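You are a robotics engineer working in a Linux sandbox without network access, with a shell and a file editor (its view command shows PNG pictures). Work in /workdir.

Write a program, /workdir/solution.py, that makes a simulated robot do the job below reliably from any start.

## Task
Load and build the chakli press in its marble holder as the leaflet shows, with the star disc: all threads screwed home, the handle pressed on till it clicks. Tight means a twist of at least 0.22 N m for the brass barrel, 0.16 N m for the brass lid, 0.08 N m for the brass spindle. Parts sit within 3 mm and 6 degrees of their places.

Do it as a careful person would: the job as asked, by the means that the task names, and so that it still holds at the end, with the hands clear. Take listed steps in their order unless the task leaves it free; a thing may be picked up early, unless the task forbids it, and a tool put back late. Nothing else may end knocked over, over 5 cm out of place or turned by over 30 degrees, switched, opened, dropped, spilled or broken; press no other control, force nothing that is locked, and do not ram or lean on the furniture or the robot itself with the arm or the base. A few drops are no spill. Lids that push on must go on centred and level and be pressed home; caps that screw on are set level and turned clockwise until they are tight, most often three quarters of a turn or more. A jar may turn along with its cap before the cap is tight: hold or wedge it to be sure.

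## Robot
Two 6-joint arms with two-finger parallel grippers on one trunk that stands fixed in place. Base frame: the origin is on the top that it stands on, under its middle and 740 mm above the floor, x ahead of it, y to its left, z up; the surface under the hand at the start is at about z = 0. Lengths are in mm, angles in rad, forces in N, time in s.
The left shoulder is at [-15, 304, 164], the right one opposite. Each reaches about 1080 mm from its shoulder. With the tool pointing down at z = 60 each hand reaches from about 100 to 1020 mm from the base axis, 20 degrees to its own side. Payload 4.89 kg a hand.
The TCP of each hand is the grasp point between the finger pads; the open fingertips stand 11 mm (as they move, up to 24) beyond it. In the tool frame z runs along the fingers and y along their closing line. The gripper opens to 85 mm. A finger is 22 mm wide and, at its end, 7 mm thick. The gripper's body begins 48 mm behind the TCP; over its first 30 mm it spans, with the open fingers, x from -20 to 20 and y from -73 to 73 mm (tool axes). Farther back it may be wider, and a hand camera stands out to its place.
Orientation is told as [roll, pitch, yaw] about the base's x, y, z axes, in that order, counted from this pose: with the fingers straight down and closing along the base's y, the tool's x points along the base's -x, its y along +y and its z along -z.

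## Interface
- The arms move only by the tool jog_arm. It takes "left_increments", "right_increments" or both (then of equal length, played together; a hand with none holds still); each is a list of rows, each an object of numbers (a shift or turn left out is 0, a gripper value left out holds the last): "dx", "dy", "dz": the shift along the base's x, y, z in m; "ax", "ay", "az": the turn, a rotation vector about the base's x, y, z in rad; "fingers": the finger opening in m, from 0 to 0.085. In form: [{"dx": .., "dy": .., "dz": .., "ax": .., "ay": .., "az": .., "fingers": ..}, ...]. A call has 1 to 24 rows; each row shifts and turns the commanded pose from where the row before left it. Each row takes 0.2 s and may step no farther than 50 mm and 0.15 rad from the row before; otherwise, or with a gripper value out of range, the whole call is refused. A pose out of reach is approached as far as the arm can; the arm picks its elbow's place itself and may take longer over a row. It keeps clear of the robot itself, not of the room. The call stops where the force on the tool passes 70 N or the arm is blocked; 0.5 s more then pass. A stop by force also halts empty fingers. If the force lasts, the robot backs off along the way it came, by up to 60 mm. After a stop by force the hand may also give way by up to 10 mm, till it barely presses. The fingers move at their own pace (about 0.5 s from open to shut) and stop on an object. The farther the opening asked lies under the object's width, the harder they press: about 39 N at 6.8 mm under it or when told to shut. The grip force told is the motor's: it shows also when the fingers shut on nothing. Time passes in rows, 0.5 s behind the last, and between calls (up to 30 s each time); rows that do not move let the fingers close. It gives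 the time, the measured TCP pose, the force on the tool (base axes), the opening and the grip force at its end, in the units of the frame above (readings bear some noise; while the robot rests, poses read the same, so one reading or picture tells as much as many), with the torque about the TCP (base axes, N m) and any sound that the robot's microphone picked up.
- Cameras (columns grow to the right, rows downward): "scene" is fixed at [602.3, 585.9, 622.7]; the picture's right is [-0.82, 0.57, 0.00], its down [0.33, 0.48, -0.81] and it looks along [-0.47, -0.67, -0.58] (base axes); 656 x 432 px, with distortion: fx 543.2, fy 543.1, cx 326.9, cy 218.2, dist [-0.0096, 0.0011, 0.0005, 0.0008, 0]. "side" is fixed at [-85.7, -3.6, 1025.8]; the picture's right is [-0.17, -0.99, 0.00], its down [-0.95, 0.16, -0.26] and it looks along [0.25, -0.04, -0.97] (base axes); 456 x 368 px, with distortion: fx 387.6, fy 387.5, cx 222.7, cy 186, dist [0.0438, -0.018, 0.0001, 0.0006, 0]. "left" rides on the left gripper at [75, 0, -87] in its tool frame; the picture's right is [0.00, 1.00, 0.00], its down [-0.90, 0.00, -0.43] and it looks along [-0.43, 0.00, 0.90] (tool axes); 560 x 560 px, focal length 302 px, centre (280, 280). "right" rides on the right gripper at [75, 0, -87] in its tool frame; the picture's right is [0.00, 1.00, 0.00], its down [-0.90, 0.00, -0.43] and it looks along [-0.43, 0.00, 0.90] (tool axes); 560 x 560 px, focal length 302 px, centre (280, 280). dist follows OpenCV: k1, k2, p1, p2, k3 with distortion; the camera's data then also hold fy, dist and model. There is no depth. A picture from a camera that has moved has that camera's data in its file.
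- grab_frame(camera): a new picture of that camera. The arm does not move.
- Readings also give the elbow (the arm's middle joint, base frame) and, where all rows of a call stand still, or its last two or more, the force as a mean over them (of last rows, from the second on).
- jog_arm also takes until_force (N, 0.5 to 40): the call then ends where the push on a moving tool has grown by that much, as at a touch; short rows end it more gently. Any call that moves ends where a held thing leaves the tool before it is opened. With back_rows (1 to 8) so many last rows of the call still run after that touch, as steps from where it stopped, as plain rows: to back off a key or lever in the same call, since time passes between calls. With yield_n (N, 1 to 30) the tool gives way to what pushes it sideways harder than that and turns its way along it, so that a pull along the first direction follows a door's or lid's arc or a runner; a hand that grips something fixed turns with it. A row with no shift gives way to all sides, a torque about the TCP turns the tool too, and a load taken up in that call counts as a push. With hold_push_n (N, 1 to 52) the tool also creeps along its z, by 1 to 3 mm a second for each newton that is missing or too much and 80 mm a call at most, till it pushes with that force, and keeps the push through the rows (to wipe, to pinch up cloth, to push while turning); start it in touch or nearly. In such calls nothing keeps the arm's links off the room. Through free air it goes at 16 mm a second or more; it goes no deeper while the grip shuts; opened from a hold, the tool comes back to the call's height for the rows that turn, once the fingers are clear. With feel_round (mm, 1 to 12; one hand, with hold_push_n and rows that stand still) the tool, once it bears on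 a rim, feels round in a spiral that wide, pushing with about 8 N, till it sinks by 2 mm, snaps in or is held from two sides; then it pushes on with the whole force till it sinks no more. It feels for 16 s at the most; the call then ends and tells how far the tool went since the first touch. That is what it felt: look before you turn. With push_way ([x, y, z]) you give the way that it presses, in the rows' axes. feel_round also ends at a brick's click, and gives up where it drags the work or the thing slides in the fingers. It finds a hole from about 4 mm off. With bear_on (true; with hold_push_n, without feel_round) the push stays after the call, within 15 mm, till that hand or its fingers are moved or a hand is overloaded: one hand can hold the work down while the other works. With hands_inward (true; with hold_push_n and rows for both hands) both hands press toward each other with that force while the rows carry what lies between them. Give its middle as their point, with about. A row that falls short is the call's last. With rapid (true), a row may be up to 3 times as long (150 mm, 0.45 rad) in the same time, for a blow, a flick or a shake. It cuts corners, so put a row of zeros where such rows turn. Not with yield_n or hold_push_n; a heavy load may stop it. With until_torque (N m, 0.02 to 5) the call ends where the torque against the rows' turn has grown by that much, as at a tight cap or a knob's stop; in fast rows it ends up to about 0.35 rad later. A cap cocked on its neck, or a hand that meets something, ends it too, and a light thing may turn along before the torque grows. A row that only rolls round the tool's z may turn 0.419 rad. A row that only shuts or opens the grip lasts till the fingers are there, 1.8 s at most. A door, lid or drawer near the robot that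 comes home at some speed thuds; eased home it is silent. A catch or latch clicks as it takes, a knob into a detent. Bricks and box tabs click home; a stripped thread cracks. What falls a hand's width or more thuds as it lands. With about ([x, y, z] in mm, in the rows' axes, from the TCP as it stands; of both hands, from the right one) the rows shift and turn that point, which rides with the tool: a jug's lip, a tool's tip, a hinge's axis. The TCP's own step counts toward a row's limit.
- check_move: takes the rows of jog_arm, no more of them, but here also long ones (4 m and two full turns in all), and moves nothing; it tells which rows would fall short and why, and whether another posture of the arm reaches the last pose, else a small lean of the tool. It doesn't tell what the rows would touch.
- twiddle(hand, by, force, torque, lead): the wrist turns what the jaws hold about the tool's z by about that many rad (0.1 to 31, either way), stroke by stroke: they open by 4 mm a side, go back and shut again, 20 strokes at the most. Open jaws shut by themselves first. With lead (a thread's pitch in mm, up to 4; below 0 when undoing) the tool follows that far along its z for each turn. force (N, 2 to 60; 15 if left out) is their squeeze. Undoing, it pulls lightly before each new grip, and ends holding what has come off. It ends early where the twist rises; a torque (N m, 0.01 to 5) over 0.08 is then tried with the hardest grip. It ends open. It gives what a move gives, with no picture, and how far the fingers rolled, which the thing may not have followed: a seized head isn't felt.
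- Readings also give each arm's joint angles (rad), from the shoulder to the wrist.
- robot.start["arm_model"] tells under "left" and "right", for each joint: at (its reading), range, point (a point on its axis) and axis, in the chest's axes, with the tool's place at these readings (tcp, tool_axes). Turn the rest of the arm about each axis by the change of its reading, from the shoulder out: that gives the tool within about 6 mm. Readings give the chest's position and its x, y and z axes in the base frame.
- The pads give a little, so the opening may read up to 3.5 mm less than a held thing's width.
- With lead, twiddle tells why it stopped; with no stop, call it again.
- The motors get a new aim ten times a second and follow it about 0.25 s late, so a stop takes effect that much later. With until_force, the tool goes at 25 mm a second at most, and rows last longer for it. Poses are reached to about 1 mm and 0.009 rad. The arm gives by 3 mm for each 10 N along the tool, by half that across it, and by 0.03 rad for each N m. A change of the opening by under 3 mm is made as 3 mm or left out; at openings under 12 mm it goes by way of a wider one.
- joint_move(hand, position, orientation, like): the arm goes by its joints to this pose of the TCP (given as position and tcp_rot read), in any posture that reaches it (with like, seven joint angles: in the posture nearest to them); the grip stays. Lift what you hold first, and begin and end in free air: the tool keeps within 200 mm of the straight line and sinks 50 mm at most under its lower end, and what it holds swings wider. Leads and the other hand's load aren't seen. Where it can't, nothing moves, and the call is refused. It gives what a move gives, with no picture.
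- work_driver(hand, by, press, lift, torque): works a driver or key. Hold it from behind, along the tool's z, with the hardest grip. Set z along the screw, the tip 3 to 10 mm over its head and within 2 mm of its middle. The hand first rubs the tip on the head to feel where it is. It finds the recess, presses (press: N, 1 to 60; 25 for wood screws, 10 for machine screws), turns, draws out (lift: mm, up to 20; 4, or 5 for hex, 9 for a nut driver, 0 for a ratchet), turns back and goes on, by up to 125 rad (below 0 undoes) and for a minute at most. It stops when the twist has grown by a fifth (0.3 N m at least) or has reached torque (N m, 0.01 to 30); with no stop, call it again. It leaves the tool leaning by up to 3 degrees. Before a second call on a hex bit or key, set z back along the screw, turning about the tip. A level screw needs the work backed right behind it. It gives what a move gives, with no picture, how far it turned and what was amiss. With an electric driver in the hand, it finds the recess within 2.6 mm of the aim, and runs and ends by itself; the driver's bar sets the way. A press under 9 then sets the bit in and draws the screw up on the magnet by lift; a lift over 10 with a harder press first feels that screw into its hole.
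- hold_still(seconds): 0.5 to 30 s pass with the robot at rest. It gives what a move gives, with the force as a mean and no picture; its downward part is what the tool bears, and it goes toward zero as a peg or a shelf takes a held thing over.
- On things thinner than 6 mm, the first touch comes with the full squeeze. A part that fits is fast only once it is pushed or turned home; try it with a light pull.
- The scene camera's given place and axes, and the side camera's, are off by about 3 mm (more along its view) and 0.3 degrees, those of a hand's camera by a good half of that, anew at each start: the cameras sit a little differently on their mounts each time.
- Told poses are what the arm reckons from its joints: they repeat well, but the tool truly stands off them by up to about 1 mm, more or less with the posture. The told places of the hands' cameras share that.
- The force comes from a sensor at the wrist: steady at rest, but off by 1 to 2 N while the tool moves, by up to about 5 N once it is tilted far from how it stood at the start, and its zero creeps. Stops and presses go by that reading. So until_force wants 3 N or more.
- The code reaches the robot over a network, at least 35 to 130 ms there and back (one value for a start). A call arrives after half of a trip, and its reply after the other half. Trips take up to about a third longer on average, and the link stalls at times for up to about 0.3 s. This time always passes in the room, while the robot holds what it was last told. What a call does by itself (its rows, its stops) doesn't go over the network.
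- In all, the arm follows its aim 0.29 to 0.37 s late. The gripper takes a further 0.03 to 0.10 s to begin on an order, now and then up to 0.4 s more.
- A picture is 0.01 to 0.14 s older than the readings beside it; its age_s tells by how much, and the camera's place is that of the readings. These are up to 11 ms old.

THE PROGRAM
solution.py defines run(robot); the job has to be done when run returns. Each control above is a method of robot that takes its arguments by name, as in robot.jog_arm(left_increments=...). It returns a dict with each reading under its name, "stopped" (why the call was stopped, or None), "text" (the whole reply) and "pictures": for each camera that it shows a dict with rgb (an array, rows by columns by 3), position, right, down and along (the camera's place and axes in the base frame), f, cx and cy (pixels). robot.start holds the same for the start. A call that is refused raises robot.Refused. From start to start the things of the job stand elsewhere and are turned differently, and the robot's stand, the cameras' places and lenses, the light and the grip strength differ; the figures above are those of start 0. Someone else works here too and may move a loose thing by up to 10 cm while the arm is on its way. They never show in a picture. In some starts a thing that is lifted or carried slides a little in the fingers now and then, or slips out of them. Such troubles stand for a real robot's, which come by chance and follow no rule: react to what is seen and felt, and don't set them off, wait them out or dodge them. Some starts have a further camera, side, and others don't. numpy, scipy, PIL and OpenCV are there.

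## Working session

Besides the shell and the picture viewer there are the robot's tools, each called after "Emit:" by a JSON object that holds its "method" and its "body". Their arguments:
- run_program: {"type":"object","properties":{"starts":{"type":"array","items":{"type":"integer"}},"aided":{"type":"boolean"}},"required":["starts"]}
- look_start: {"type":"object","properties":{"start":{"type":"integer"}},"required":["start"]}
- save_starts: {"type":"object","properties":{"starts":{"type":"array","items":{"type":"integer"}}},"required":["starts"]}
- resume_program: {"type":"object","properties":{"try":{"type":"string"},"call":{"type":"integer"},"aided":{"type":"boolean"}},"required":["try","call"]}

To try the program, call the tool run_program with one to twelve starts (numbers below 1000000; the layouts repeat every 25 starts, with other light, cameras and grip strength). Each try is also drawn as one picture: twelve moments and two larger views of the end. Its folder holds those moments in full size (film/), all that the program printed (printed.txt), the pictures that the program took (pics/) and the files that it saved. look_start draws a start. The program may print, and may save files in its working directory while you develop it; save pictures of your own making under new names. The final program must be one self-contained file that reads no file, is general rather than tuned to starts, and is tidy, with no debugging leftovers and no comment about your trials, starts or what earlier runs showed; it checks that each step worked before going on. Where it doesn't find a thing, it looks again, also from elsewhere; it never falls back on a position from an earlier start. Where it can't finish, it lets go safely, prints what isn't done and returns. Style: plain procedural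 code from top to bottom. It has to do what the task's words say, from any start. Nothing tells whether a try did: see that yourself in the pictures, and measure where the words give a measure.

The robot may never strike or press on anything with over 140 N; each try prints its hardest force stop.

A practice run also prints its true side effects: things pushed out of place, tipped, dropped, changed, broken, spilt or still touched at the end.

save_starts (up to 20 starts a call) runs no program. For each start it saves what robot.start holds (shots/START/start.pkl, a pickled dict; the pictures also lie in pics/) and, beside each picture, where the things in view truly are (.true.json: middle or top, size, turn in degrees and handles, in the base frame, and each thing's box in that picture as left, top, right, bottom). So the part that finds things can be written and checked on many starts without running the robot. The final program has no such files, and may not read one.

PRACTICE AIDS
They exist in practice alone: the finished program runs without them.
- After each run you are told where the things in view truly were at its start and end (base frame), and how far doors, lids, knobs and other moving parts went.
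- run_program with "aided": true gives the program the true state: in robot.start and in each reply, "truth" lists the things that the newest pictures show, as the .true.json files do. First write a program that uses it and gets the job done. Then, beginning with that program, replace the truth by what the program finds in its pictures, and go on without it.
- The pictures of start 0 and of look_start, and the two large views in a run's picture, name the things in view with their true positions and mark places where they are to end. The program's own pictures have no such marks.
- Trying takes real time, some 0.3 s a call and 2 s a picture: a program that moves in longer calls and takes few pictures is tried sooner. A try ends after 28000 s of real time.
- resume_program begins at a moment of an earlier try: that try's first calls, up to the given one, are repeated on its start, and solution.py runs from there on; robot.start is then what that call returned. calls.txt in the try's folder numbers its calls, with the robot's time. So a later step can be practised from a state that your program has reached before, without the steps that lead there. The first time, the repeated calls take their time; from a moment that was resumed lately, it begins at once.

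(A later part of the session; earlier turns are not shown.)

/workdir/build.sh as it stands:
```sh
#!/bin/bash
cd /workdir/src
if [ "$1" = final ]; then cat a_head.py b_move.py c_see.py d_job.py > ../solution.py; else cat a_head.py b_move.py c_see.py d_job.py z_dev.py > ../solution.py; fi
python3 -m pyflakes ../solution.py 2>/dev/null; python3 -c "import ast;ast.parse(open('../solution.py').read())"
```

```bash
cd /workdir && cat src/d_job.py src/z_dev.py
```

```text
# ---------------------------------------------------------------- finding

def find_holder(robot, hand, cover=lambda: []):
    """Ends with the camera straight over the holder. Returns that view, or None."""
    height = safe_height()
    wider = [(np.array([x, y * SIDE[hand]]), max(height, 260)) for x, y in ((175, 0), (220, -60), (175, 80))]
    for spot, look_from in [(now["holder"], height)] + wider:
        for _ in range(4):
            bring_camera_over(robot, hand, spot, look_from)
            view = look(robot, hand)
            seen = sightings(view, "holder", cover())
            if not seen:
                break
            now["holder"] = seen[0][0] * [1, 1, 0]
            if look_from == height and np.linalg.norm(now["holder"][:2] - spot[:2]) < 6:
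                return view
            spot, look_from = now["holder"], height
    return None


def calibrate(robot, hand):
    """Finds how the hand camera really sits on its mount, from views of the holder all round."""
    for _ in range(3):
        views = [find_holder(robot, hand)]
        if views[0] is None:
            return False
        for yaw, back in ((3.1, 30), (0.0, 30), (-1.5, 0)):
            yaw *= SIDE[hand]
            travel(robot, hand, level(now["holder"] + about_z(yaw) @ [back, 0, 0], safe_height(), yaw))
            views.append(look(robot, hand))
        guess = np.r_[now["fix"][hand], now["holder"][:2], 0]
        for reach in (8, 4, 2):
            marks = []
            for view in views:
                view.update(camera(view["picture"], guess[:6]))
                middle = np.r_[guess[6:8], 0]
                built = [drum((33, 22), (28, now["top"])) + middle]
                points, normals, out, found = edges(view, "holder", middle, np.eye(3), reach, built)
                keep = found & (points[:, 2] > 21.9)
                pixels = project(view, points) + out[:, None] * normals
                marks.append((view["picture"], points[keep] - middle, pixels[keep], normals[keep]))

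            def misses(x):
                return [((project(camera(picture, x[:6]), points + np.r_[x[6:8], 0]) - pixels) * normals).sum(1) + x[8]
                        for picture, points, pixels, normals in marks]

            scale = np.array([2, 2, 4, 0.003, 0.003, 0.003, 100, 100, 0.3])
            start = np.r_[np.zeros(6), guess[6:8], 0]
            guess = least_squares(lambda x: np.concatenate(misses(x) + [(x - start) / scale]), guess,
                                  loss="cauchy", f_scale=reach / 4, x_scale=np.minimum(scale, 2)).x
        if all(len(miss) > 50 and np.median(abs(miss)) < 0.7 for miss in misses(guess)):
            now["fix"][hand], now["holder"] = guess[:6], np.r_[guess[6:8], 0]
            return True
    return False


def middle_of(name, place, turn):
    return place + turn[:, 2] * PARTS[name]["height"] / 2


def neighbours(spot):
    """The bodies of the parts that were last seen waiting, but for one at this spot."""
    return [body for name in now["to do"][1:] if name in now["seen"]
            and np.linalg.norm((now["seen"][name][0] - spot)[:2]) > 20 for body in body_of(name, *now["seen"][name])]


def close_views(robot, hand, spot, fallen):
    """Views of a spot from close by: from straight above, then from a little to the side."""
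    near_press = np.linalg.norm((spot - now["holder"])[:2]) < 170
    bring_camera_over(robot, hand, spot, safe_height() if near_press else 135)
    views = [look(robot, hand)]
    for shift in [(0, -60 * SIDE[hand]), (60 if spot[0] < 160 else -60, 0)][:2 if fallen else 1]:
        move(robot, hand, pose_of(hand) + np.r_[shift, 0, 0, 0, 0])
        views.append(look(robot, hand))
    return views


def close_fit(views, name, spot, fallen):
    """The place and turn of a part near a spot that fit all the views best, or None. It is taken to stand upright
    on the tray or the table unless the views clearly say otherwise."""
    part, cover, fits = PARTS[name], neighbours(spot), []
    swivel, reaches = 0.1 if "period" in part else 0, (10, 7, 4, 2, 2)
    for place, turn, _ in sightings(views[0], name, cover, fallen)[:3]:
        stands = turn[2, 2] > 0.9
        if stands:
            fits.append(fit(views, name, place, turn, [5, 5, 15, 0, 0, swivel], cover=cover, reaches=reaches))
        for lean in [] if not fallen else [(0.3, 0), (-0.3, 0), (0, 0.3), (0, -0.3)] if stands else [(0, 0)]:
            *pose, share = fit(views, name, place, turn_of(lean + (0,)) @ turn, [5, 5, 15, 0.2, 0.2, 0.1],
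                               cover=cover, reaches=reaches + (2,))
            if pose[1][2, 2] < np.cos(0.12):
                fits.append((*pose, share - 0.02))
    fits = [(place, turn, share) for place, turn, share in fits if share > 0.6 and -5 < lowest_of(name, place, turn) < 36
            and (name != "disc" or has_star(views[0], place, turn))]
    if not fits:
        return None
    place, turn, _ = max(fits, key=lambda found: found[2])
    if turn[2, 2] > 0.999:
        place[2] = 0 if place[2] < 1.2 else next((z for z in (4, part["foot"], 22) if -3 < place[2] - z < 4), place[2])
        place, turn, _ = fit(views[:1], name, place, turn, [3, 3, 0, 0, 0, swivel], cover=cover, reaches=(3, 2))
    return place, turn


def find_part(robot, hand, name):
    """Looks over the table, then closely at what may be the part. Returns its place and turn, or None."""
    lookouts = ((160, 190, 240), (170, 20, 300), (170, 220, 330), (100, 100, 300), (220, 130, 280))
    for count, (x, y, height) in enumerate(lookouts):
        fallen = name in now["from"] or count > 1
        bring_camera_over(robot, hand, np.array([x, y * SIDE[hand]]), max(height, safe_height()))
        overview, tried = look(robot, hand), []
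        for other in set(now["to do"][1:]) & set(WORK[hand]):
            for place, turn, _ in sightings(overview, other)[:1]:
                now["seen"][other] = np.r_[place[:2], max(place[2], 4)], turn
        for place, turn, _ in sightings(overview, name, fallen=fallen):
            spot = middle_of(name, place, turn)
            while len(tried) < 3 and all(np.linalg.norm((spot - other)[:2]) > 15 for other in tried):
                tried.append(spot)
                found = close_fit(close_views(robot, hand, spot, fallen), name, spot, fallen)
                if found:
                    spot = middle_of(name, *found)
                    if np.linalg.norm((spot - tried[-1])[:2]) <= 15:
                        return found
    return None


# ---------------------------------------------------------------- taking and carrying

def grips(hand, name, place, turn):
    """Poses that a part can be taken with, the usual ones first. A lying part is taken aslant, from over its top end."""
    part, axis, usual = PARTS[name], turn[:, 2], USUAL[hand]
    if axis[2] < 0.6 and "lying" in part:
        along, over = part["lying"]
        ends = [(place, axis), (place + part["height"] * axis, -axis)][:1 if name == "spindle" else 2]
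        return [np.r_[foot + along * way + over * UP, 0, pitch, usual + wrap(np.arctan2(way[1], way[0]) - usual, 2 * np.pi)]
                for pitch in (0.96, 0.7) for foot, way in ends]
    lean = Rotation.align_vectors([axis], [UP])[0].as_matrix()
    offs = {"ring": np.array([0, 1, -1]) * np.pi / 3, "handle": [0, 0.12, 0.24, np.pi, -np.pi]}.get(
        name, [0, 0.35, -0.35, 0.7, -0.7, 1.1, -1.1, 1.55, -1.55])
    first = usual + (wrap(yaw_of(lean.T @ turn) - usual, part["period"]) if "period" in part else 0)
    poses = []
    for yaw in first + SIDE[hand] * np.array(offs):
        roll, pitch, turned = Rotation.from_matrix(lean @ about_z(yaw)).as_euler("xyz")
        poses.append(np.r_[place + part["grip"] * axis, roll, pitch, yaw + wrap(turned - yaw, 2 * np.pi)])
    return poses


def clearance(name, pose):
    """How far the open gripper, at this pose, stays from the press, the other parts and the leaflet behind them."""
    press = drum((70, 22), *[(27, z) for z in np.linspace(22, now["top"], 12)]) + now["holder"]
    leaflet = [(290 + 0.72 * z, y, z) for y in range(-230, 231, 20) for z in range(0, 270, 15)]
    x, y, z = ((np.vstack([press, leaflet] + neighbours(pose[:3])) - pose[:3]) @ turn_of(pose[3:])).T
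    gape = PARTS[name]["gape"]
    beside = np.maximum(abs(x) - np.interp(z, [0, 25, 80], [11, 20, 45]), abs(y) - gape / 2 - np.interp(z, [-5, 28], [8, 32]))
    from_camera = np.max([abs(x - LENS[0]) - 35, abs(y) - 35, LENS[2] - 30 - z], axis=0)
    return np.minimum(np.maximum(beside, -z - tip_length(gape)), from_camera).min()


def best_pose(robot, hand, name, poses, start, blocked=()):
    """Of the poses that the hand can come down to from the start height, the first with room round it, or else
    the roomiest; yaws that were found blocked come last. None if none is in reach."""
    def drawback(pose):
        return (sum(abs(wrap(pose[5] - yaw, np.pi)) < 0.5 for yaw in blocked),
                round(40 * abs(pose[3]) - min(clearance(name, pose), 8)))
    return next((pose for pose in sorted(poses, key=drawback) if clearance(name, pose) > -15
                 and in_reach(robot, hand, route_to(hand, at_height(pose, start)) + [pose])), None)


def shut_on(robot, hand, name):
    """Grips a part; the dough with no more squeeze than it needs."""
    part = PARTS[name]
    set_fingers(robot, hand, part["squeeze"])
    for less in (0.5, 1.0) if name == "dough" else ():
        if now["read"][hand + "_grip_force"] < 0.8:
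            set_fingers(robot, hand, part["squeeze"] + 7)
            set_fingers(robot, hand, part["squeeze"] - less)
    return holds(hand, name)


def held_place(hand, hold):
    """The place and turn of a part that the hand has in this hold."""
    return tcp(hand) + hand_axes(hand) @ hold["foot"], hand_axes(hand) @ hold["turn"]


def seen_sag(view, hand, name, hold, tries):
    """How far below the given hold a view shows the part; None if it doesn't show it there."""
    place, turn = held_place(hand, hold)
    fits = [fit([view], name, place - sag * UP, turn, [0, 0.7, 3, 0, 0, 0.02], about_z(wrist_yaw(hand)), reaches=(4, 3, 2))
            for sag in tries]
    seen, _, share = max(fits, key=lambda found: found[2])
    return place[2] - seen[2] if share > 0.25 else None


def take(robot, hand, name):
    """Finds a part and grips it. Returns how it sits in the hand, or None."""
    part, blocked = PARTS[name], []
    for _ in range(5):
        rise(robot, hand, safe_height())
        set_fingers(robot, hand, part["gape"])
        found = find_part(robot, hand, name)
        if found is None:
            return None
        place, turn = found
        start = np.vstack(body_of(name, place, turn))[:, 2].max() + tip_length(part["gape"]) + 10
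        grip = best_pose(robot, hand, name, grips(hand, name, place, turn), start, blocked)
        if grip is None or not travel(robot, hand, at_height(grip, start)):
            continue
        again, _, share = fit([look(robot, hand)], name, place, turn, [3, 3, 0, 0, 0, 0.03])
        if share < 0.35 or np.linalg.norm(again - place) > 5:
            continue
        trim(robot, hand, grip[:3] - tcp(hand))
        if sink(robot, hand, grip[2], force=6, step=3) and tcp(hand)[2] > grip[2] + 4:
            blocked.append(grip[5])
            continue
        if shut_on(robot, hand, name):
            if turn[:, 2] @ hand_axes(hand)[:, 2] < 0:
                place, turn = place + part["height"] * turn[:, 2], turn * [1, -1, -1]
            upright = turn[2, 2] > 0.999
            now["from"].setdefault(name, (place, turn) if upright else (np.r_[place[:2], 4], np.eye(3)))
            hold = dict(foot=(place - tcp(hand)) @ hand_axes(hand) * [1, 0, 1], upright=upright,
                        turn=about_z(0 if name == "ring" else yaw_of(turn) - wrist_yaw(hand)) if upright else hand_axes(hand).T @ turn)
            hold["bias"] = seen_sag(look(robot, hand), hand, name, hold, [0]) if upright else 0
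            if hold["bias"] is not None:
                return hold
        set_fingers(robot, hand, part["gape"])
    return None


def follow_slide(view, hand, name, hold):
    """Brings the hold up to date if the part has slid in the fingers. False if the view doesn't show it in them."""
    sag = seen_sag(view, hand, name, hold, range(-6, 16, 3)) if holds(hand, name) else None
    if sag is not None and not -3 < sag - hold["bias"] < 2:
        hold["foot"] = hold["foot"] - (sag - hold["bias"]) * UP
    return sag is not None


def holding_pose(hold, place, yaw):
    """The pose that has the held part upright at a place."""
    x, y, z = hold["turn"][:, 2]
    angles = [np.arctan2(y, z), -np.arcsin(x), yaw]
    return np.r_[place - turn_of(angles) @ hold["foot"], angles]


def bring_foot(robot, hand, hold, place, yaw):
    """Brings the held part upright to a place in free air."""
    if not move(robot, hand, holding_pose(hold, place, yaw), pace=30):
        return False
    trim(robot, hand, place - held_place(hand, hold)[0])
    return True


def let_down(robot, hand, name, lowest, enough):
    """Lowers the TCP to the lowest height. Where the part catches before it is down far enough, the hand first
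    lets the edge guide it in, and then feels round for the way."""
    def press(**how):
        jog(robot, hand, [{}] * 8, hold_push_n=3 if name == "dough" else 7, push_way=[0, 0, -1], **how)
    sink(robot, hand, lowest, force=3.5)
    if tcp(hand)[2] > enough and holds(hand, name):
        press(yield_n=1)
    if tcp(hand)[2] > enough + 1 and holds(hand, name) and name not in ("disc", "dough"):
        press(feel_round=3)
        press(yield_n=1)


def put_back(robot, hand, name, hold):
    """Stands the held part upright where it was first taken from and lets go."""
    place, turn = now["from"][name]
    now["carry"] = max(now["top"], 90) + 25 + np.linalg.norm(hold["foot"])
    rise(robot, hand, now["carry"])
    poses = [holding_pose(hold, place, pose[5]) for pose in grips(hand, name, place, turn)]
    down = best_pose(robot, hand, name, poses, poses[0][2] + 35)
    if down is None:
        down = poses[0]
    travel(robot, hand, at_height(down, down[2] + 35))
    trim(robot, hand, down[:3] - tcp(hand))
    if name == "spindle":
        let_down(robot, hand, name, down[2] - 3, down[2] + 8)
    else:
        sink(robot, hand, down[2] - 5, force=2.5 if name == "dough" else 4)
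    set_fingers(robot, hand, PARTS[name]["gape"])
    rise(robot, hand, now["carry"])


# ---------------------------------------------------------------- building

def aim(hand, name, view):
    """The axis that the part goes onto, measured on the top part of the press; None if that isn't seen."""
    if name == "ring":
        now["socket"] = socket_yaw(view, now["holder"])
        return now["holder"][:2]
    base = {"disc": "ring", "barrel": "ring", "spindle": "lid", "handle": "lid"}.get(name, "barrel")
    start = now["holder"] + PARTS[base]["home"] * UP
    yaws = now["socket"] + np.arange(3) * np.pi / 9 if base == "ring" else [0.0]
< truncated lines 292-298 >
..._of(turn)
    return place[:2]


def start_thread(robot, hand, hold, weight):
    """Gives the part its first turn. True if a light pull then meets more than its weight."""
    about = [float(v) for v in (held_place(hand, hold)[0] - tcp(hand)) * [1, 1, 0]]
    rows = [{"az": -0.14}] * int((wrist_yaw(hand) - STROKE[hand][1]) / 0.14)
    jog(robot, hand, rows, hold_push_n=4, until_torque=0.08, about=about)
    for _ in range(5):
        jog(robot, hand, [{"dz": 0.0012}, {}, {}, {}])
        if push(hand) < weight - 1.1:
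            return True
    return False


def set_in(robot, hand, name, hold, axis, yaw):
    """Lets the held part down into its place. True once it is there, and a thread has caught."""
    part = PARTS[name]
    hang, tips = -hold["foot"][2], tip_length(opening(hand))
    lowest, enough = part["seat"] - 2.5 + hang, part["seat"] + 1.5 + hang
    if name in ("ring", "disc", "dough", "piston"):
        lowest = max(lowest, now["top"] + tips + 1)
        enough = max(enough, lowest + 3)
    bring_foot(robot, hand, hold, np.r_[axis, part["rim"] + 4 + max(tips - hang, 0)], yaw)
    jog(robot, hand, [{}] * 3)
    weight = push(hand)
    let_down(robot, hand, name, lowest, enough)
    felt = held_place(hand, hold)[0][:2]
    now["axis"] = axis if np.linalg.norm(felt - axis) < 1.8 else felt
    if not holds(hand, name):
        return False
    return start_thread(robot, hand, hold, weight) if "pitch" in part else tcp(hand)[2] < enough + 2.5


def carry_in(robot, hand, name, hold):
    """Carries the held part to the holder and sets it in. True if it is in."""
    for _ in range(4):
        now["carry"] = max(max(now["top"], 30 if name == "barrel" else 90) + 20 - hold["foot"][2], 135)
        rise(robot, hand, now["carry"])
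        view = find_holder(robot, hand, lambda: body_of(name, *held_place(hand, hold))) if holds(hand, name) else None
        if view is None or not follow_slide(view, hand, name, hold):
            return False
        axis, yaw = aim(hand, name, view), USUAL[hand]
        if axis is None:
            continue
        if "period" in PARTS[name]:
            yaw += wrap(now["socket"] - yaw_of(hold["turn"]) - yaw, np.pi / 3)
        if not bring_foot(robot, hand, hold, np.r_[axis, max(now["top"] + 20, tcp(hand)[2] + hold["foot"][2])], yaw):
            continue
        view = look(robot, hand)
        if name != "piston":
            follow_slide(view, hand, name, hold)
        again, _, share = fit([view], "holder", now["holder"], np.eye(3), [3, 3, 0, 0, 0, 0])
        if share > 0.3 and np.linalg.norm(again - now["holder"]) < 2.5 and set_in(robot, hand, name, hold, axis, yaw):
            return True
    return False


def regrip(robot, hand, name, foot, yaw):
    """Lets go, turns the hand back and grips the part again on its axis. Returns the twist read with free fingers."""
    part = PARTS[name]
    set_fingers(robot, hand, part["width"] + 10)
    roll_to(robot, hand, yaw)
    move(robot, hand, level(now["axis"], foot + part["grip"], yaw))
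    trim(robot, hand, now["axis"] - tcp(hand)[:2])
    jog(robot, hand, [{}] * 3)
    free = twist(hand)
    set_fingers(robot, hand, 0)
    return free


def screw_home(robot, hand, name):
    """Turns the part clockwise stroke by stroke till it stops, then tightens it. Returns the twist reached."""
    part = PARTS[name]
    wound, unwound = STROKE[hand]
    thread = (part["seat"] - part["home"]) / part["pitch"] * 2 * np.pi
    turned, reached = USUAL[hand] - wrist_yaw(hand), 0.0
    while turned < thread + 4 * np.pi and reached < 1.3 * part["tight"]:
        foot = max(part["seat"] - turned / (2 * np.pi) * part["pitch"], part["home"])
        regrip(robot, hand, name, foot, wound)
        if not holds(hand, name):
            break
        rate = 0.25 if turned < thread - 7 else 0.14
        stopped = jog(robot, hand, [{"az": -rate}] * int((wound - unwound) / rate), hold_push_n=4, until_torque=0.08)
        turned += max(wound - wrist_yaw(hand), 0.3)
        if not stopped:
            continue
        free = regrip(robot, hand, name, foot, wound - 2.1)
        before, step = wrist_yaw(hand), 0.02
        while before - wrist_yaw(hand) < 0.6 and reached < part["twist"]:
            jog(robot, hand, [{"az": -step}, {}, {}, {}], hold_push_n=5 if name == "spindle" else 8, bear_on=True)
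            gain, reached = twist(hand) - free - reached, twist(hand) - free
            step = float(np.clip((part["twist"] + 0.02 - reached) * step / max(gain, 0.01), 0.015, min(2 * step, 0.06)))
        turned += before - wrist_yaw(hand)
    return reached


def feel_top(robot, hand, expected, width=0, beyond=3):
    """Touches down on the press with the fingertips, going no farther than so much beyond the expected height.
    Returns the height where they stopped."""
    rise(robot, hand, max(now["top"], expected) + 40)
    set_fingers(robot, hand, width)
    tips = tip_length(width)
    move(robot, hand, level(now["axis"], max(now["top"], expected + 10) + tips + 4, USUAL[hand]))
    sink(robot, hand, expected - beyond + tips, force=3.5)
    return tcp(hand)[2] - tips


def press_handle(robot, hand):
    """Presses on the handle's hub with shut fingers till it clicks."""
    feel_top(robot, hand, PARTS["handle"]["seat"] + PARTS["handle"]["height"])
    for _ in range(14):
        jog(robot, hand, [{"dz": -0.0015}])
        if now["read"].get("heard"):
            return True
        if push(hand) > 45:
            break
    return False


def make_fast(robot, hand, name):
    """Screws or presses home a part that has been set in, lets go and checks its height. Returns what is amiss, or None."""
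    part = PARTS[name]
    top = part["home"] + part["height"]
    reached = screw_home(robot, hand, name) if "pitch" in part else None
    set_fingers(robot, hand, part["gape"] - 3)
    if reached is not None:
        print(f"{name}: tightened with {reached:.2f} N m")
        if reached < part["tight"]:
            return "it did not get tight"
    if name == "handle" and not press_handle(robot, hand):
        return "it did not click"
    if name != "dough":     # the dough is not to be pressed: the piston, felt for from just above, shows that it is down
        felt = feel_top(robot, hand, top, {"ring": 44, "barrel": 36}.get(name, 0), -1.5 if name == "piston" else 3.5)
        print(f"{name}: fingertips came down to {felt:.1f} mm, its top belongs at {top} mm")
        if abs(felt - top) > 2.8:
            return "it is not at its height"
    now["top"] = max(now["top"], top)
    return None


def do_step(robot, hand, name):
    """Does one step of the leaflet, anew if the part is lost or won't go in. Returns what is amiss, or None."""
    amiss = None
    for _ in range(6):
        hold = take(robot, hand, name)
        if hold is None:
            return "it could not be found or gripped"
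        placed = hold["upright"] and carry_in(robot, hand, name, hold)
        if not placed and opening(hand) > 3 and now["read"][hand + "_grip_force"] > 0.35:
            put_back(robot, hand, name, hold)
        now["carry"] = None
        amiss = make_fast(robot, hand, name) if placed else "it could not be set in its place"
        if placed and (amiss is None or name != "ring"):
            break
    return amiss


def hand_over(robot, hand):
    """Parks the other arm out of the way and brings this one in, with the right elbow clear of the wall."""
    if hand == "right":
        rise(robot, "left", 400)
        rise(robot, "right", 350)
        route = [("left", 300, 200, 560, 0.0), ("left", 79, 137, 660, -1.01), ("right", 400, -300, 350, 0.0),
                 ("right", 370, -50, 350, 0.8), ("right", 175, 75, 260, 1.57)]
    else:
        rise(robot, "right", safe_height())
        route = [("right", 200, 75, 260, 1.57), ("right", 370, -50, 350, 1.0), ("right", 330, -250, 480, 1.0),
                 ("left", 260, 150, 450, -1.0), ("right", 220, -150, 660, 1.0), ("right", 79, -137, 660, 1.01),
                 ("left", 175, -75, 260, -1.57)]
    return all(move(robot, arm, level((x, y), z, yaw)) for arm, x, y, z, yaw in route)


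def run(robot):
    to_do = WORK["right"] + WORK["left"]
    now.update({"read": robot.start, "to do": to_do, "fix": {hand: np.zeros(6) for hand in SIDE},
                "holder": np.array([175.0, 0.0, 0.0]), "top": 22, "carry": None, "seen": {}, "from": {}})
    working, amiss = None, None
    while to_do and amiss is None:
        hand = "right" if to_do[0] in WORK["right"] else "left"
        try:
            if hand != working and not hand_over(robot, hand):
                amiss = "the arm could not get to the work"
            elif hand != working and not calibrate(robot, hand):
                amiss = "the holder was not found"
            else:
                amiss = do_step(robot, hand, to_do[0])
        except robot.Refused as refusal:
            amiss = f"a move was refused ({refusal})"
            if now["carry"] is not None:
                sink(robot, hand, 25, step=3)
                set_fingers(robot, hand, PARTS[to_do[0]]["gape"])
        working = hand
        if amiss is None:
            to_do.pop(0)
    rise(robot, working, max(now["top"], 90) + 105)
    set_fingers(robot, working, 85)
    if to_do:
        print(f"Stopped at the {to_do[0]}: {amiss}. Not done: {', '.join(to_do)}.")
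    else:
        print("The press is loaded and built.")


# ================= development logging =================
import copy, pickle, functools, sys, traceback
np.set_printoptions(precision=2, suppress=True, linewidth=220)
TN=dict(holder='marble holder',ring='brass ring',disc='star disc',barrel='brass barrel',dough='chilled dough log',piston='brass piston',lid='brass lid',spindle='brass spindle',handle='wooden handle')
DEV=dict(log=open('log.txt','w'),calls=0,truth={},views=[],depth=0)
def L(*a):
    print(f"[{DEV['calls']}]"+' '*DEV['depth'],*a,file=DEV['log'],flush=True)
def st(h):
    r=now['read']; return f"p{r[h+'_position']} r{r[h+'_tcp_rot']} F{r[h+'_ft_force']} T{r[h+'_wrist_torque']} w{r[h+'_width']} g{r[h+'_grip_force']}"
def tr(n):
    t=DEV['truth'].get(TN[n]); return None if t is None else (t['centre'],t['yaw'],t['tilt'],t['foot_top_z'])
class Spy:
    def __init__(s,r): s.r=r; s.start=r.start; s.Refused=r.Refused; s.see(r.start)
    def see(s,r):
        for t in r.get('truth') or []:
            o=DEV['truth'].get(t['name'])
            if o and (np.linalg.norm(np.array(o['centre'])-t['centre'])>2.5 or abs(o.get('tilt',0)-t.get('tilt',0))>2) and TN.get(DEV.get('held'))!=t['name']:
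                L('!!MOVED',t['name'],o['centre'],o.get('yaw'),'->',t['centre'],t.get('yaw'),t.get('tilt'),t.get('foot_top_z'))
            DEV['truth'][t['name']]=t
    def __getattr__(s,n):
        f=getattr(s.r,n)
        def g(**k):
            DEV['calls']+=1; r=f(**k); s.see(r)
            if n=='check_move' and 'every row' not in r['text']: L('check:',r['text'][:160].replace('\n',' '))
            if 'hardest press' in r['text']:
                t=r['text']; t=t[t.index('hardest press'):].split('\n')[0][:90]
                if t!=DEV.get('press'): DEV['press']=t; L('PRESS',t)
            if n=='jog_arm':
                h='left' if 'left_increments' in k else 'right'
                if r['stopped'] or r.get('heard') or 'hold_push_n' in k:
                    now['read']=r; L('jog',len(k[h+'_increments']),{a:round(float(b),4) for a,b in k[h+'_increments'][0].items() if abs(b)>1e-5},st(h),str(r['stopped']).split('hand):')[-1][:70],r.get('heard') or '')
            return r
        return g
def trace(name,post):
    f=globals()[name]
    def g(*a,**k):
        DEV['depth']+=1
        try: r=f(*a,**k)
        finally: DEV['depth']-=1
        s=post(r,*a,**k)
        if s: L(name,s)
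        return r
    globals()[name]=g
def _look(r,robot,h):
    DEV['views'].append(dict(call=DEV['calls'],hand=h,tag=sys._getframe(2).f_code.co_name,part=DEV.get('part'),pic={**r['picture'],'rgb':cv2.imencode('.jpg',np.asarray(r['picture']['rgb']),[1,97,cv2.IMWRITE_JPEG_SAMPLING_FACTOR,cv2.IMWRITE_JPEG_SAMPLING_FACTOR_444])[1]},pos=now['read'][h+'_position'],rot=now['read'][h+'_tcp_rot'],width=opening(h),fix=now['fix'][h],truth=dict(DEV['truth']),now=copy.deepcopy({k:v for k,v in now.items() if k!='read'})))
def relhold(h,n):
    t=DEV['truth'].get(TN[n])
    return None if t is None else ((np.array(t['centre'])-tcp(h))@hand_axes(h)-[0,0,PARTS[n]['height']/2],t['tilt'])
def _take(r,robot,h,n):
    DEV['held']=n
    if r: r['foot0']=r['foot'].copy()
    return f"{n} {r and (r['foot'],round(float(yaw_of(r['turn'])),3))} {st(h)} TRUE {relhold(h,n)}"
trace('look',_look)
def ps(p,t): return f"{p.round(1).tolist()} yaw {np.degrees(yaw_of(t)):.1f}"+(f" axis {t[:,2]} tilt {np.degrees(np.arccos(t[2,2])):.0f}" if t[2,2]<0.9999 else '')
trace('sightings',lambda r,v,n,*a,**k:(n=='holder' or n==DEV.get('part')) and f"{n} {[(round(float(s),2),p.round(1).tolist(),int(t[2,2]<0.9)) for p,t,s in r[:3]]} TRUE {tr(n)}")
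trace('calibrate',lambda r,robot,h:f"{r} {now['fix'][h][:3]} {np.degrees(now['fix'][h][3:])} {now['holder']} TRUE {tr('holder')}")
trace('take',_take)
trace('seen_sag',lambda r,v,h,n,hold,t:r is None and f"NOTE {n} {r} TRUE {relhold(h,n)}")
def _slide(r,v,h,n,hold):
    t=relhold(h,n)
    note='NOTE slide' if t and (abs(t[0][2]-hold['foot0'][2])>2.2 or t[1]>2 or abs(hold['foot'][2]-hold['foot0'][2])>0.1) else ''
    return f"{r} {note} {n} foot0 {hold['foot0']} foot {hold['foot']} TRUE {t} {st(h)}"
trace('follow_slide',_slide)
def _found(r,robot,h,n):
    e=r and np.linalg.norm(middle_of(n,*r)-tr(n)[0])
    return f"{n} {'NOTE off' if not r or e>3.5 else ''} {r and ps(middle_of(n,*r),r[1])} TRUE {tr(n)}"
trace('find_part',_found)
trace('aim',lambda r,h,n,v:f"{r} holder {now['holder']} socket {np.degrees(now['socket']):.1f}")
trace('sink',lambda r,robot,h,z,**k:f"{r} to {z:.1f} {st(h)}")
trace('set_in',lambda r,robot,h,n,hold,ax,*a:f"{r} foot {held_place(h,hold)[0]} axis {ax} {now['axis']}")
trace('start_thread',lambda r,robot,h,hold,w:f"{r} weight {w} {st(h)}")
trace('regrip',lambda r,robot,h,*a:f"free {r} {st(h)}")
trace('best_pose',lambda r,robot,h,n,poses,*a:(r is None or r is not poses[0]) and f"{'NOTE' if r is None else ''} {r} clear {[round(clearance(n,p)) for p in poses]}")
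trace('put_back',lambda r,robot,h,n,hold:f"NOTE {n} {tr(n)}")
trace('move',lambda r,robot,h,goal,*a,**k:None if r else f"FAILED {goal} {st(h)}")
_do_step=do_step
def do_step(robot,h,n):
    DEV['part']=n; DEV['held']=None; L('=====',n,'t',now['read']['clock'])
    return _do_step(robot,h,n)
_print=print
def print(*a,**k):
    if 'file' in k: return _print(*a,**k)
    L('PRINT',*a)
    if not ('fingertips came' in a[0] or 'tightened' in a[0]): _print(*a)
_run=run
def run(robot):
    try: _run(Spy(robot))
    except Exception: traceback.print_exc(); L(traceback.format_exc())
    finally:
        L('END t',now['read']['clock']); pickle.dump(DEV['views'],open('views.pkl','wb'))
```

```bash
cd /workdir && sed -n 278,302p src/d_job.py; cat lg.sh sh.sh mk.sh ed.py; ls runs | tail -3; ./build.sh; wc -l solution.py
```

```text
    set_fingers(robot, hand, PARTS[name]["gape"])
    rise(robot, hand, now["carry"])


# ---------------------------------------------------------------- building

def aim(hand, name, view):
    """The axis that the part goes onto, measured on the top part of the press; None if that isn't seen."""
    if name == "ring":
        now["socket"] = socket_yaw(view, now["holder"])
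        return now["holder"][:2]
    base = {"disc": "ring", "barrel": "ring", "spindle": "lid", "handle": "lid"}.get(name, "barrel")
    start = now["holder"] + PARTS[base]["home"] * UP
    yaws = now["socket"] + np.arange(3) * np.pi / 9 if base == "ring" else [0.0]
    slack = [2, 2, 0, 0, 0, 0.3 if base == "ring" else 0]
    place, turn, share = max((fit([view], base, start, about_z(yaw), slack, reaches=(4, 2, 2)) for yaw in yaws),
                             key=lambda found: found[2])
    if share < 0.3 or np.linalg.norm(place - start) > 3:
        return None
    if base == "ring":
        now["socket"] = yaw_of(turn)
    return place[:2]


def start_thread(robot, hand, hold, weight):
#!/bin/bash
# brief of a run's logs
for d in /workdir/runs/$1_start*; do echo "--- $(basename $d): $(grep -E 'tightened' $d/log.txt | awk '{printf $6" "}') $(tail -1 $d/printed.txt | cut -c1-70) $(tail -1 $d/log.txt) feel:$(grep -c 'jog 2 {}' $d/log.txt)"; grep -E "MOVED|FAILED|thud|crack|left the tool|follow_slide False|set_in False|start_thread False|take \w+ None|aim None|calibrate False|Traceback|Error|PRESS|NOTE" $d/log.txt | sed -E 's/ r\[[^]]*\] F\[[^]]*\] T\[[^]]*\]//; s/the commanded.*//; s/array//g; s/ +/ /g' | cut -c1-170 | head -${2:-8}; done
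#!/bin/bash
# show part of a log: run start part [n]
awk -v p="$3" '/=====/{on=($0~p)} on' /workdir/runs/$1_start$2/log.txt | sed -E 's/ r\[[^]]*\]//; s/the commanded.*//; s/array//g; s/ +/ /g; s/the force on the tool changed by as much as was asked/TOUCH/' | cut -c1-${5:-200} | head -${4:-40}
#!/bin/bash
# build a test program: library + dev helpers + given body
cd /workdir/src; cat a_head.py b_move.py c_see.py d_job.py z_dev.py /workdir/$1 > ../solution.py
def sub(s,a,b):
    assert s.count(a)==1,(s.count(a),a)
    return s.replace(a,b)
def cut(s,a,b,new):
    i=s.index(a); j=s.index(b,i+1) if b else len(s)
    return s[:i]+new+s[j:]
def rd(n): return open('/workdir/src/'+n).read()
def wr(n,s): open('/workdir/src/'+n,'w').write(s)
031_start35
031_start36
032_start28
1029 solution.py
```

Emit:
{"method": "run_program", "body": {"starts": [37,38,39,40], "aided": true}}

```text
start 37: the program ran to its end; ended at 658 s after 446 calls; force stops 0; side effects: none; picture: runs/033_start37/film.png
truly, at the start (base frame, mm): marble holder middle [151.0, -10.0, 11.0], turned -100.0 degrees; brass ring middle [166.0, 287.0, 13.0], turned -84.0 degrees; star disc middle [62.0, 234.0, 15.0], turned -84.0 degrees; chilled dough log middle [196.0, -185.0, 32.0], turned -87.0 degrees; brass piston middle [120.0, -190.0, 16.0], turned -87.0 degrees; brass barrel middle [175.0, 200.0, 47.0], turned -84.0 degrees; brass lid middle [122.0, -280.0, 16.0], turned -87.0 degrees; brass spindle middle [202.0, -278.0, 45.0], turned -87.0 degrees; wooden handle middle [45.0, -242.0, 13.0], turned -87.0 degrees; press leaflet middle [421.0, -19.0, 133.0], turned -85.0 degrees; spindle tray middle [124.0, -237.0, 13.0], turned -87.0 degrees
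truly, at the end (base frame, mm): marble holder middle [152.0, -10.0, 11.0], turned -101.0 degrees; brass ring middle [152.0, -10.0, 23.0], turned -103.0 degrees; star disc middle [151.0, -10.0, 18.0], turned -89.0 degrees; chilled dough log middle [153.0, -10.0, 47.0], turned -85.0 degrees; brass piston middle [152.0, -11.0, 87.0], turned -85.0 degrees; brass barrel middle [152.0, -10.0, 61.0], turned -96.0 degrees; brass lid middle [152.0, -10.0, 106.0], turned -48.0 degrees; brass spindle middle [152.0, -10.0, 145.0], turned -87.0 degrees; wooden handle middle [152.0, -10.0, 183.0], turned -100.0 degrees; press leaflet middle [421.0, -19.0, 133.0], turned -85.0 degrees; ribbon disc middle [43.0, 177.0, 15.0], turned -84.0 degrees; spindle tray middle [125.0, -238.0, 13.0], turned -86.0 degrees; disc tray middle [109.0, 239.0, 7.0], turned -84.0 degrees; sev disc middle [32.0, 286.0, 15.0], turned -84.0 degrees
The press is loaded and built.

start 38: the program ran to its end; ended at 654 s after 442 calls; force stops 0; side effects: none; picture: runs/033_start38/film.png
truly, at the start (base frame, mm): marble holder middle [143.0, 15.0, 11.0], turned -103.0 degrees; brass ring middle [183.0, 269.0, 13.0], turned -92.0 degrees; star disc middle [72.0, 231.0, 15.0], turned -92.0 degrees; chilled dough log middle [197.0, -171.0, 32.0], turned -84.0 degrees; brass piston middle [120.0, -178.0, 16.0], turned -84.0 degrees; brass barrel middle [180.0, 182.0, 47.0], turned -92.0 degrees; brass lid middle [126.0, -268.0, 16.0], turned -84.0 degrees; brass spindle middle [206.0, -263.0, 45.0], turned -84.0 degrees; wooden handle middle [47.0, -233.0, 13.0], turned -84.0 degrees; press leaflet middle [430.0, -25.0, 133.0], turned -91.0 degrees; spindle tray middle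 [127.0, -226.0, 13.0], turned -84.0 degrees; disc tray middle [119.0, 229.0, 7.0], turned -92.0 degrees
truly, at the end (base frame, mm): marble holder middle [143.0, 15.0, 11.0], turned -104.0 degrees; brass ring middle [143.0, 15.0, 23.0], turned -106.0 degrees; star disc middle [144.0, 15.0, 18.0], turned -95.0 degrees; chilled dough log middle [145.0, 15.0, 47.0], turned -83.0 degrees; brass piston middle [144.0, 16.0, 87.0], turned -81.0 degrees; brass barrel middle [143.0, 15.0, 61.0], turned -103.0 degrees; brass lid middle [143.0, 15.0, 106.0], turned -46.0 degrees; brass spindle middle [143.0, 15.0, 145.0], turned -85.0 degrees; wooden handle middle [143.0, 15.0, 183.0], turned -104.0 degrees; ribbon disc middle [45.0, 177.0, 15.0], turned -92.0 degrees; press leaflet middle [430.0, -25.0, 133.0], turned -91.0 degrees; disc tray middle [119.0, 229.0, 7.0], turned -92.0 degrees; spindle tray middle [127.0, -226.0, 13.0], turned -84.0 degrees; sev disc middle [49.0, 287.0, 15.0], turned -92.0 degrees
The press is loaded and built.

start 39: the program ran to its end; ended at 701 s after 454 calls; force stops 0; side effects: none; picture: runs/033_start39/film.png
truly, at the start (base frame, mm): marble holder middle [178.0, 9.0, 11.0], turned -89.0 degrees; brass ring middle [219.0, 265.0, 13.0], turned -86.0 degrees; star disc middle [113.0, 216.0, 15.0], turned -86.0 degrees; chilled dough log middle [236.0, -179.0, 32.0], turned -87.0 degrees; brass piston middle [159.0, -183.0, 16.0], turned -87.0 degrees; brass barrel middle [224.0, 178.0, 47.0], turned -86.0 degrees; brass lid middle [161.0, -273.0, 16.0], turned -87.0 degrees; brass spindle middle [241.0, -272.0, 45.0], turned -87.0 degrees; wooden handle middle [83.0, -235.0, 13.0], turned -87.0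 degrees; press leaflet middle [462.0, 1.0, 133.0], turned -88.0 degrees; spindle tray middle [163.0, -231.0, 13.0], turned -87.0 degrees
truly, at the end (base frame, mm): marble holder middle [178.0, 8.0, 11.0], turned -89.0 degrees; brass ring middle [178.0, 8.0, 23.0], turned -91.0 degrees; star disc middle [178.0, 7.0, 18.0], turned -87.0 degrees; chilled dough log middle [178.0, 8.0, 47.0], turned -85.0 degrees; brass piston middle [178.0, 9.0, 87.0], turned -86.0 degrees; brass barrel middle [178.0, 8.0, 61.0], turned -99.0 degrees; brass lid middle [178.0, 8.0, 106.0], turned -49.0 degrees; brass spindle middle [178.0, 8.0, 145.0], turned -88.0 degrees; wooden handle middle [178.0, 8.0, 183.0], turned -89.0 degrees; ribbon disc middle [91.0, 159.0, 15.0], turned -86.0 degrees; press leaflet middle [462.0, 1.0, 133.0], turned -88.0 degrees; disc tray middle [159.0, 219.0, 7.0], turned -86.0 degrees; spindle tray middle [163.0, -231.0, 13.0], turned -87.0 degrees; sev disc middle [84.0, 269.0, 15.0], turned -86.0 degrees
The press is loaded and built.

start 40: the program ran to its end; ended at 721 s after 447 calls; force stops 0; side effects: none; picture: runs/033_start40/film.png
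truly, at the start (base frame, mm): marble holder middle [183.0, 6.0, 11.0], turned -96.0 degrees; brass ring middle [245.0, 268.0, 13.0], turned -89.0 degrees; star disc middle [137.0, 224.0, 15.0], turned -89.0 degrees; chilled dough log middle [256.0, -171.0, 32.0], turned -91.0 degrees; brass piston middle [179.0, -170.0, 16.0], turned -91.0 degrees; brass barrel middle [246.0, 181.0, 47.0], turned -89.0 degrees; brass lid middle [175.0, -260.0, 16.0], turned -91.0 degrees; brass spindle middle [255.0, -264.0, 45.0], turned -91.0 degrees; wooden handle middle [100.0, -217.0, 13.0], turned -91.0 degrees; press leaflet middle [482.0, 23.0, 133.0], turned -92.0 degrees; spindle tray middle [180.0, -218.0, 13.0], turned -91.0 degrees
truly, at the end (base frame, mm): marble holder middle [184.0, 4.0, 11.0], turned -96.0 degrees; brass ring middle [184.0, 4.0, 23.0], turned -98.0 degrees; star disc middle [183.0, 4.0, 18.0], turned -92.0 degrees; chilled dough log middle [185.0, 4.0, 47.0], turned -91.0 degrees; brass piston middle [185.0, 4.0, 87.0], turned -91.0 degrees; brass barrel middle [184.0, 4.0, 61.0], turned -101.0 degrees; brass lid middle [184.0, 4.0, 106.0], turned -136.0 degrees; brass spindle middle [184.0, 4.0, 145.0], turned -91.0 degrees; wooden handle middle [184.0, 4.0, 183.0], turned -96.0 degrees; ribbon disc middle [113.0, 169.0, 15.0], turned -89.0 degrees; press leaflet middle [482.0, 23.0, 133.0], turned -92.0 degrees; disc tray middle [184.0, 225.0, 7.0], turned -89.0 degrees; spindle tray middle [180.0, -218.0, 13.0], turned -91.0 degrees; sev disc middle [111.0, 279.0, 15.0], turned -89.0 degrees
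The press is loaded and built.
```

```bash
cd /workdir && ./lg.sh 033 12; for p in ring barrel lid spindle; do ./sh.sh 033 37 $p 60 190 | grep -E "start_thread|set_in|sink|jog 8|jog 2 {}" ; echo; done
```

```text
--- 033_start37: 0.38 0.46 0.30  The press is loaded and built. [446] END t 658.3 feel:0
--- 033_start38: 0.36 0.33 0.31  The press is loaded and built. [442] END t 654.0 feel:0
--- 033_start39: 0.39 0.47 0.33  The press is loaded and built. [454] END t 700.5 feel:0
[405] !!MOVED wooden handle [83.0, -235.0, 13.0] -87.0 -> [166.0, -251.0, 13.0] -91.0 0 [4.0, 22.0]
--- 033_start40: 0.38 0.49 0.45  The press is loaded and built. [447] END t 721.2 feel:0



grep: Invalid content of \{\}
grep: Invalid content of \{\}
grep: Invalid content of \{\}
grep: Invalid content of \{\}
```

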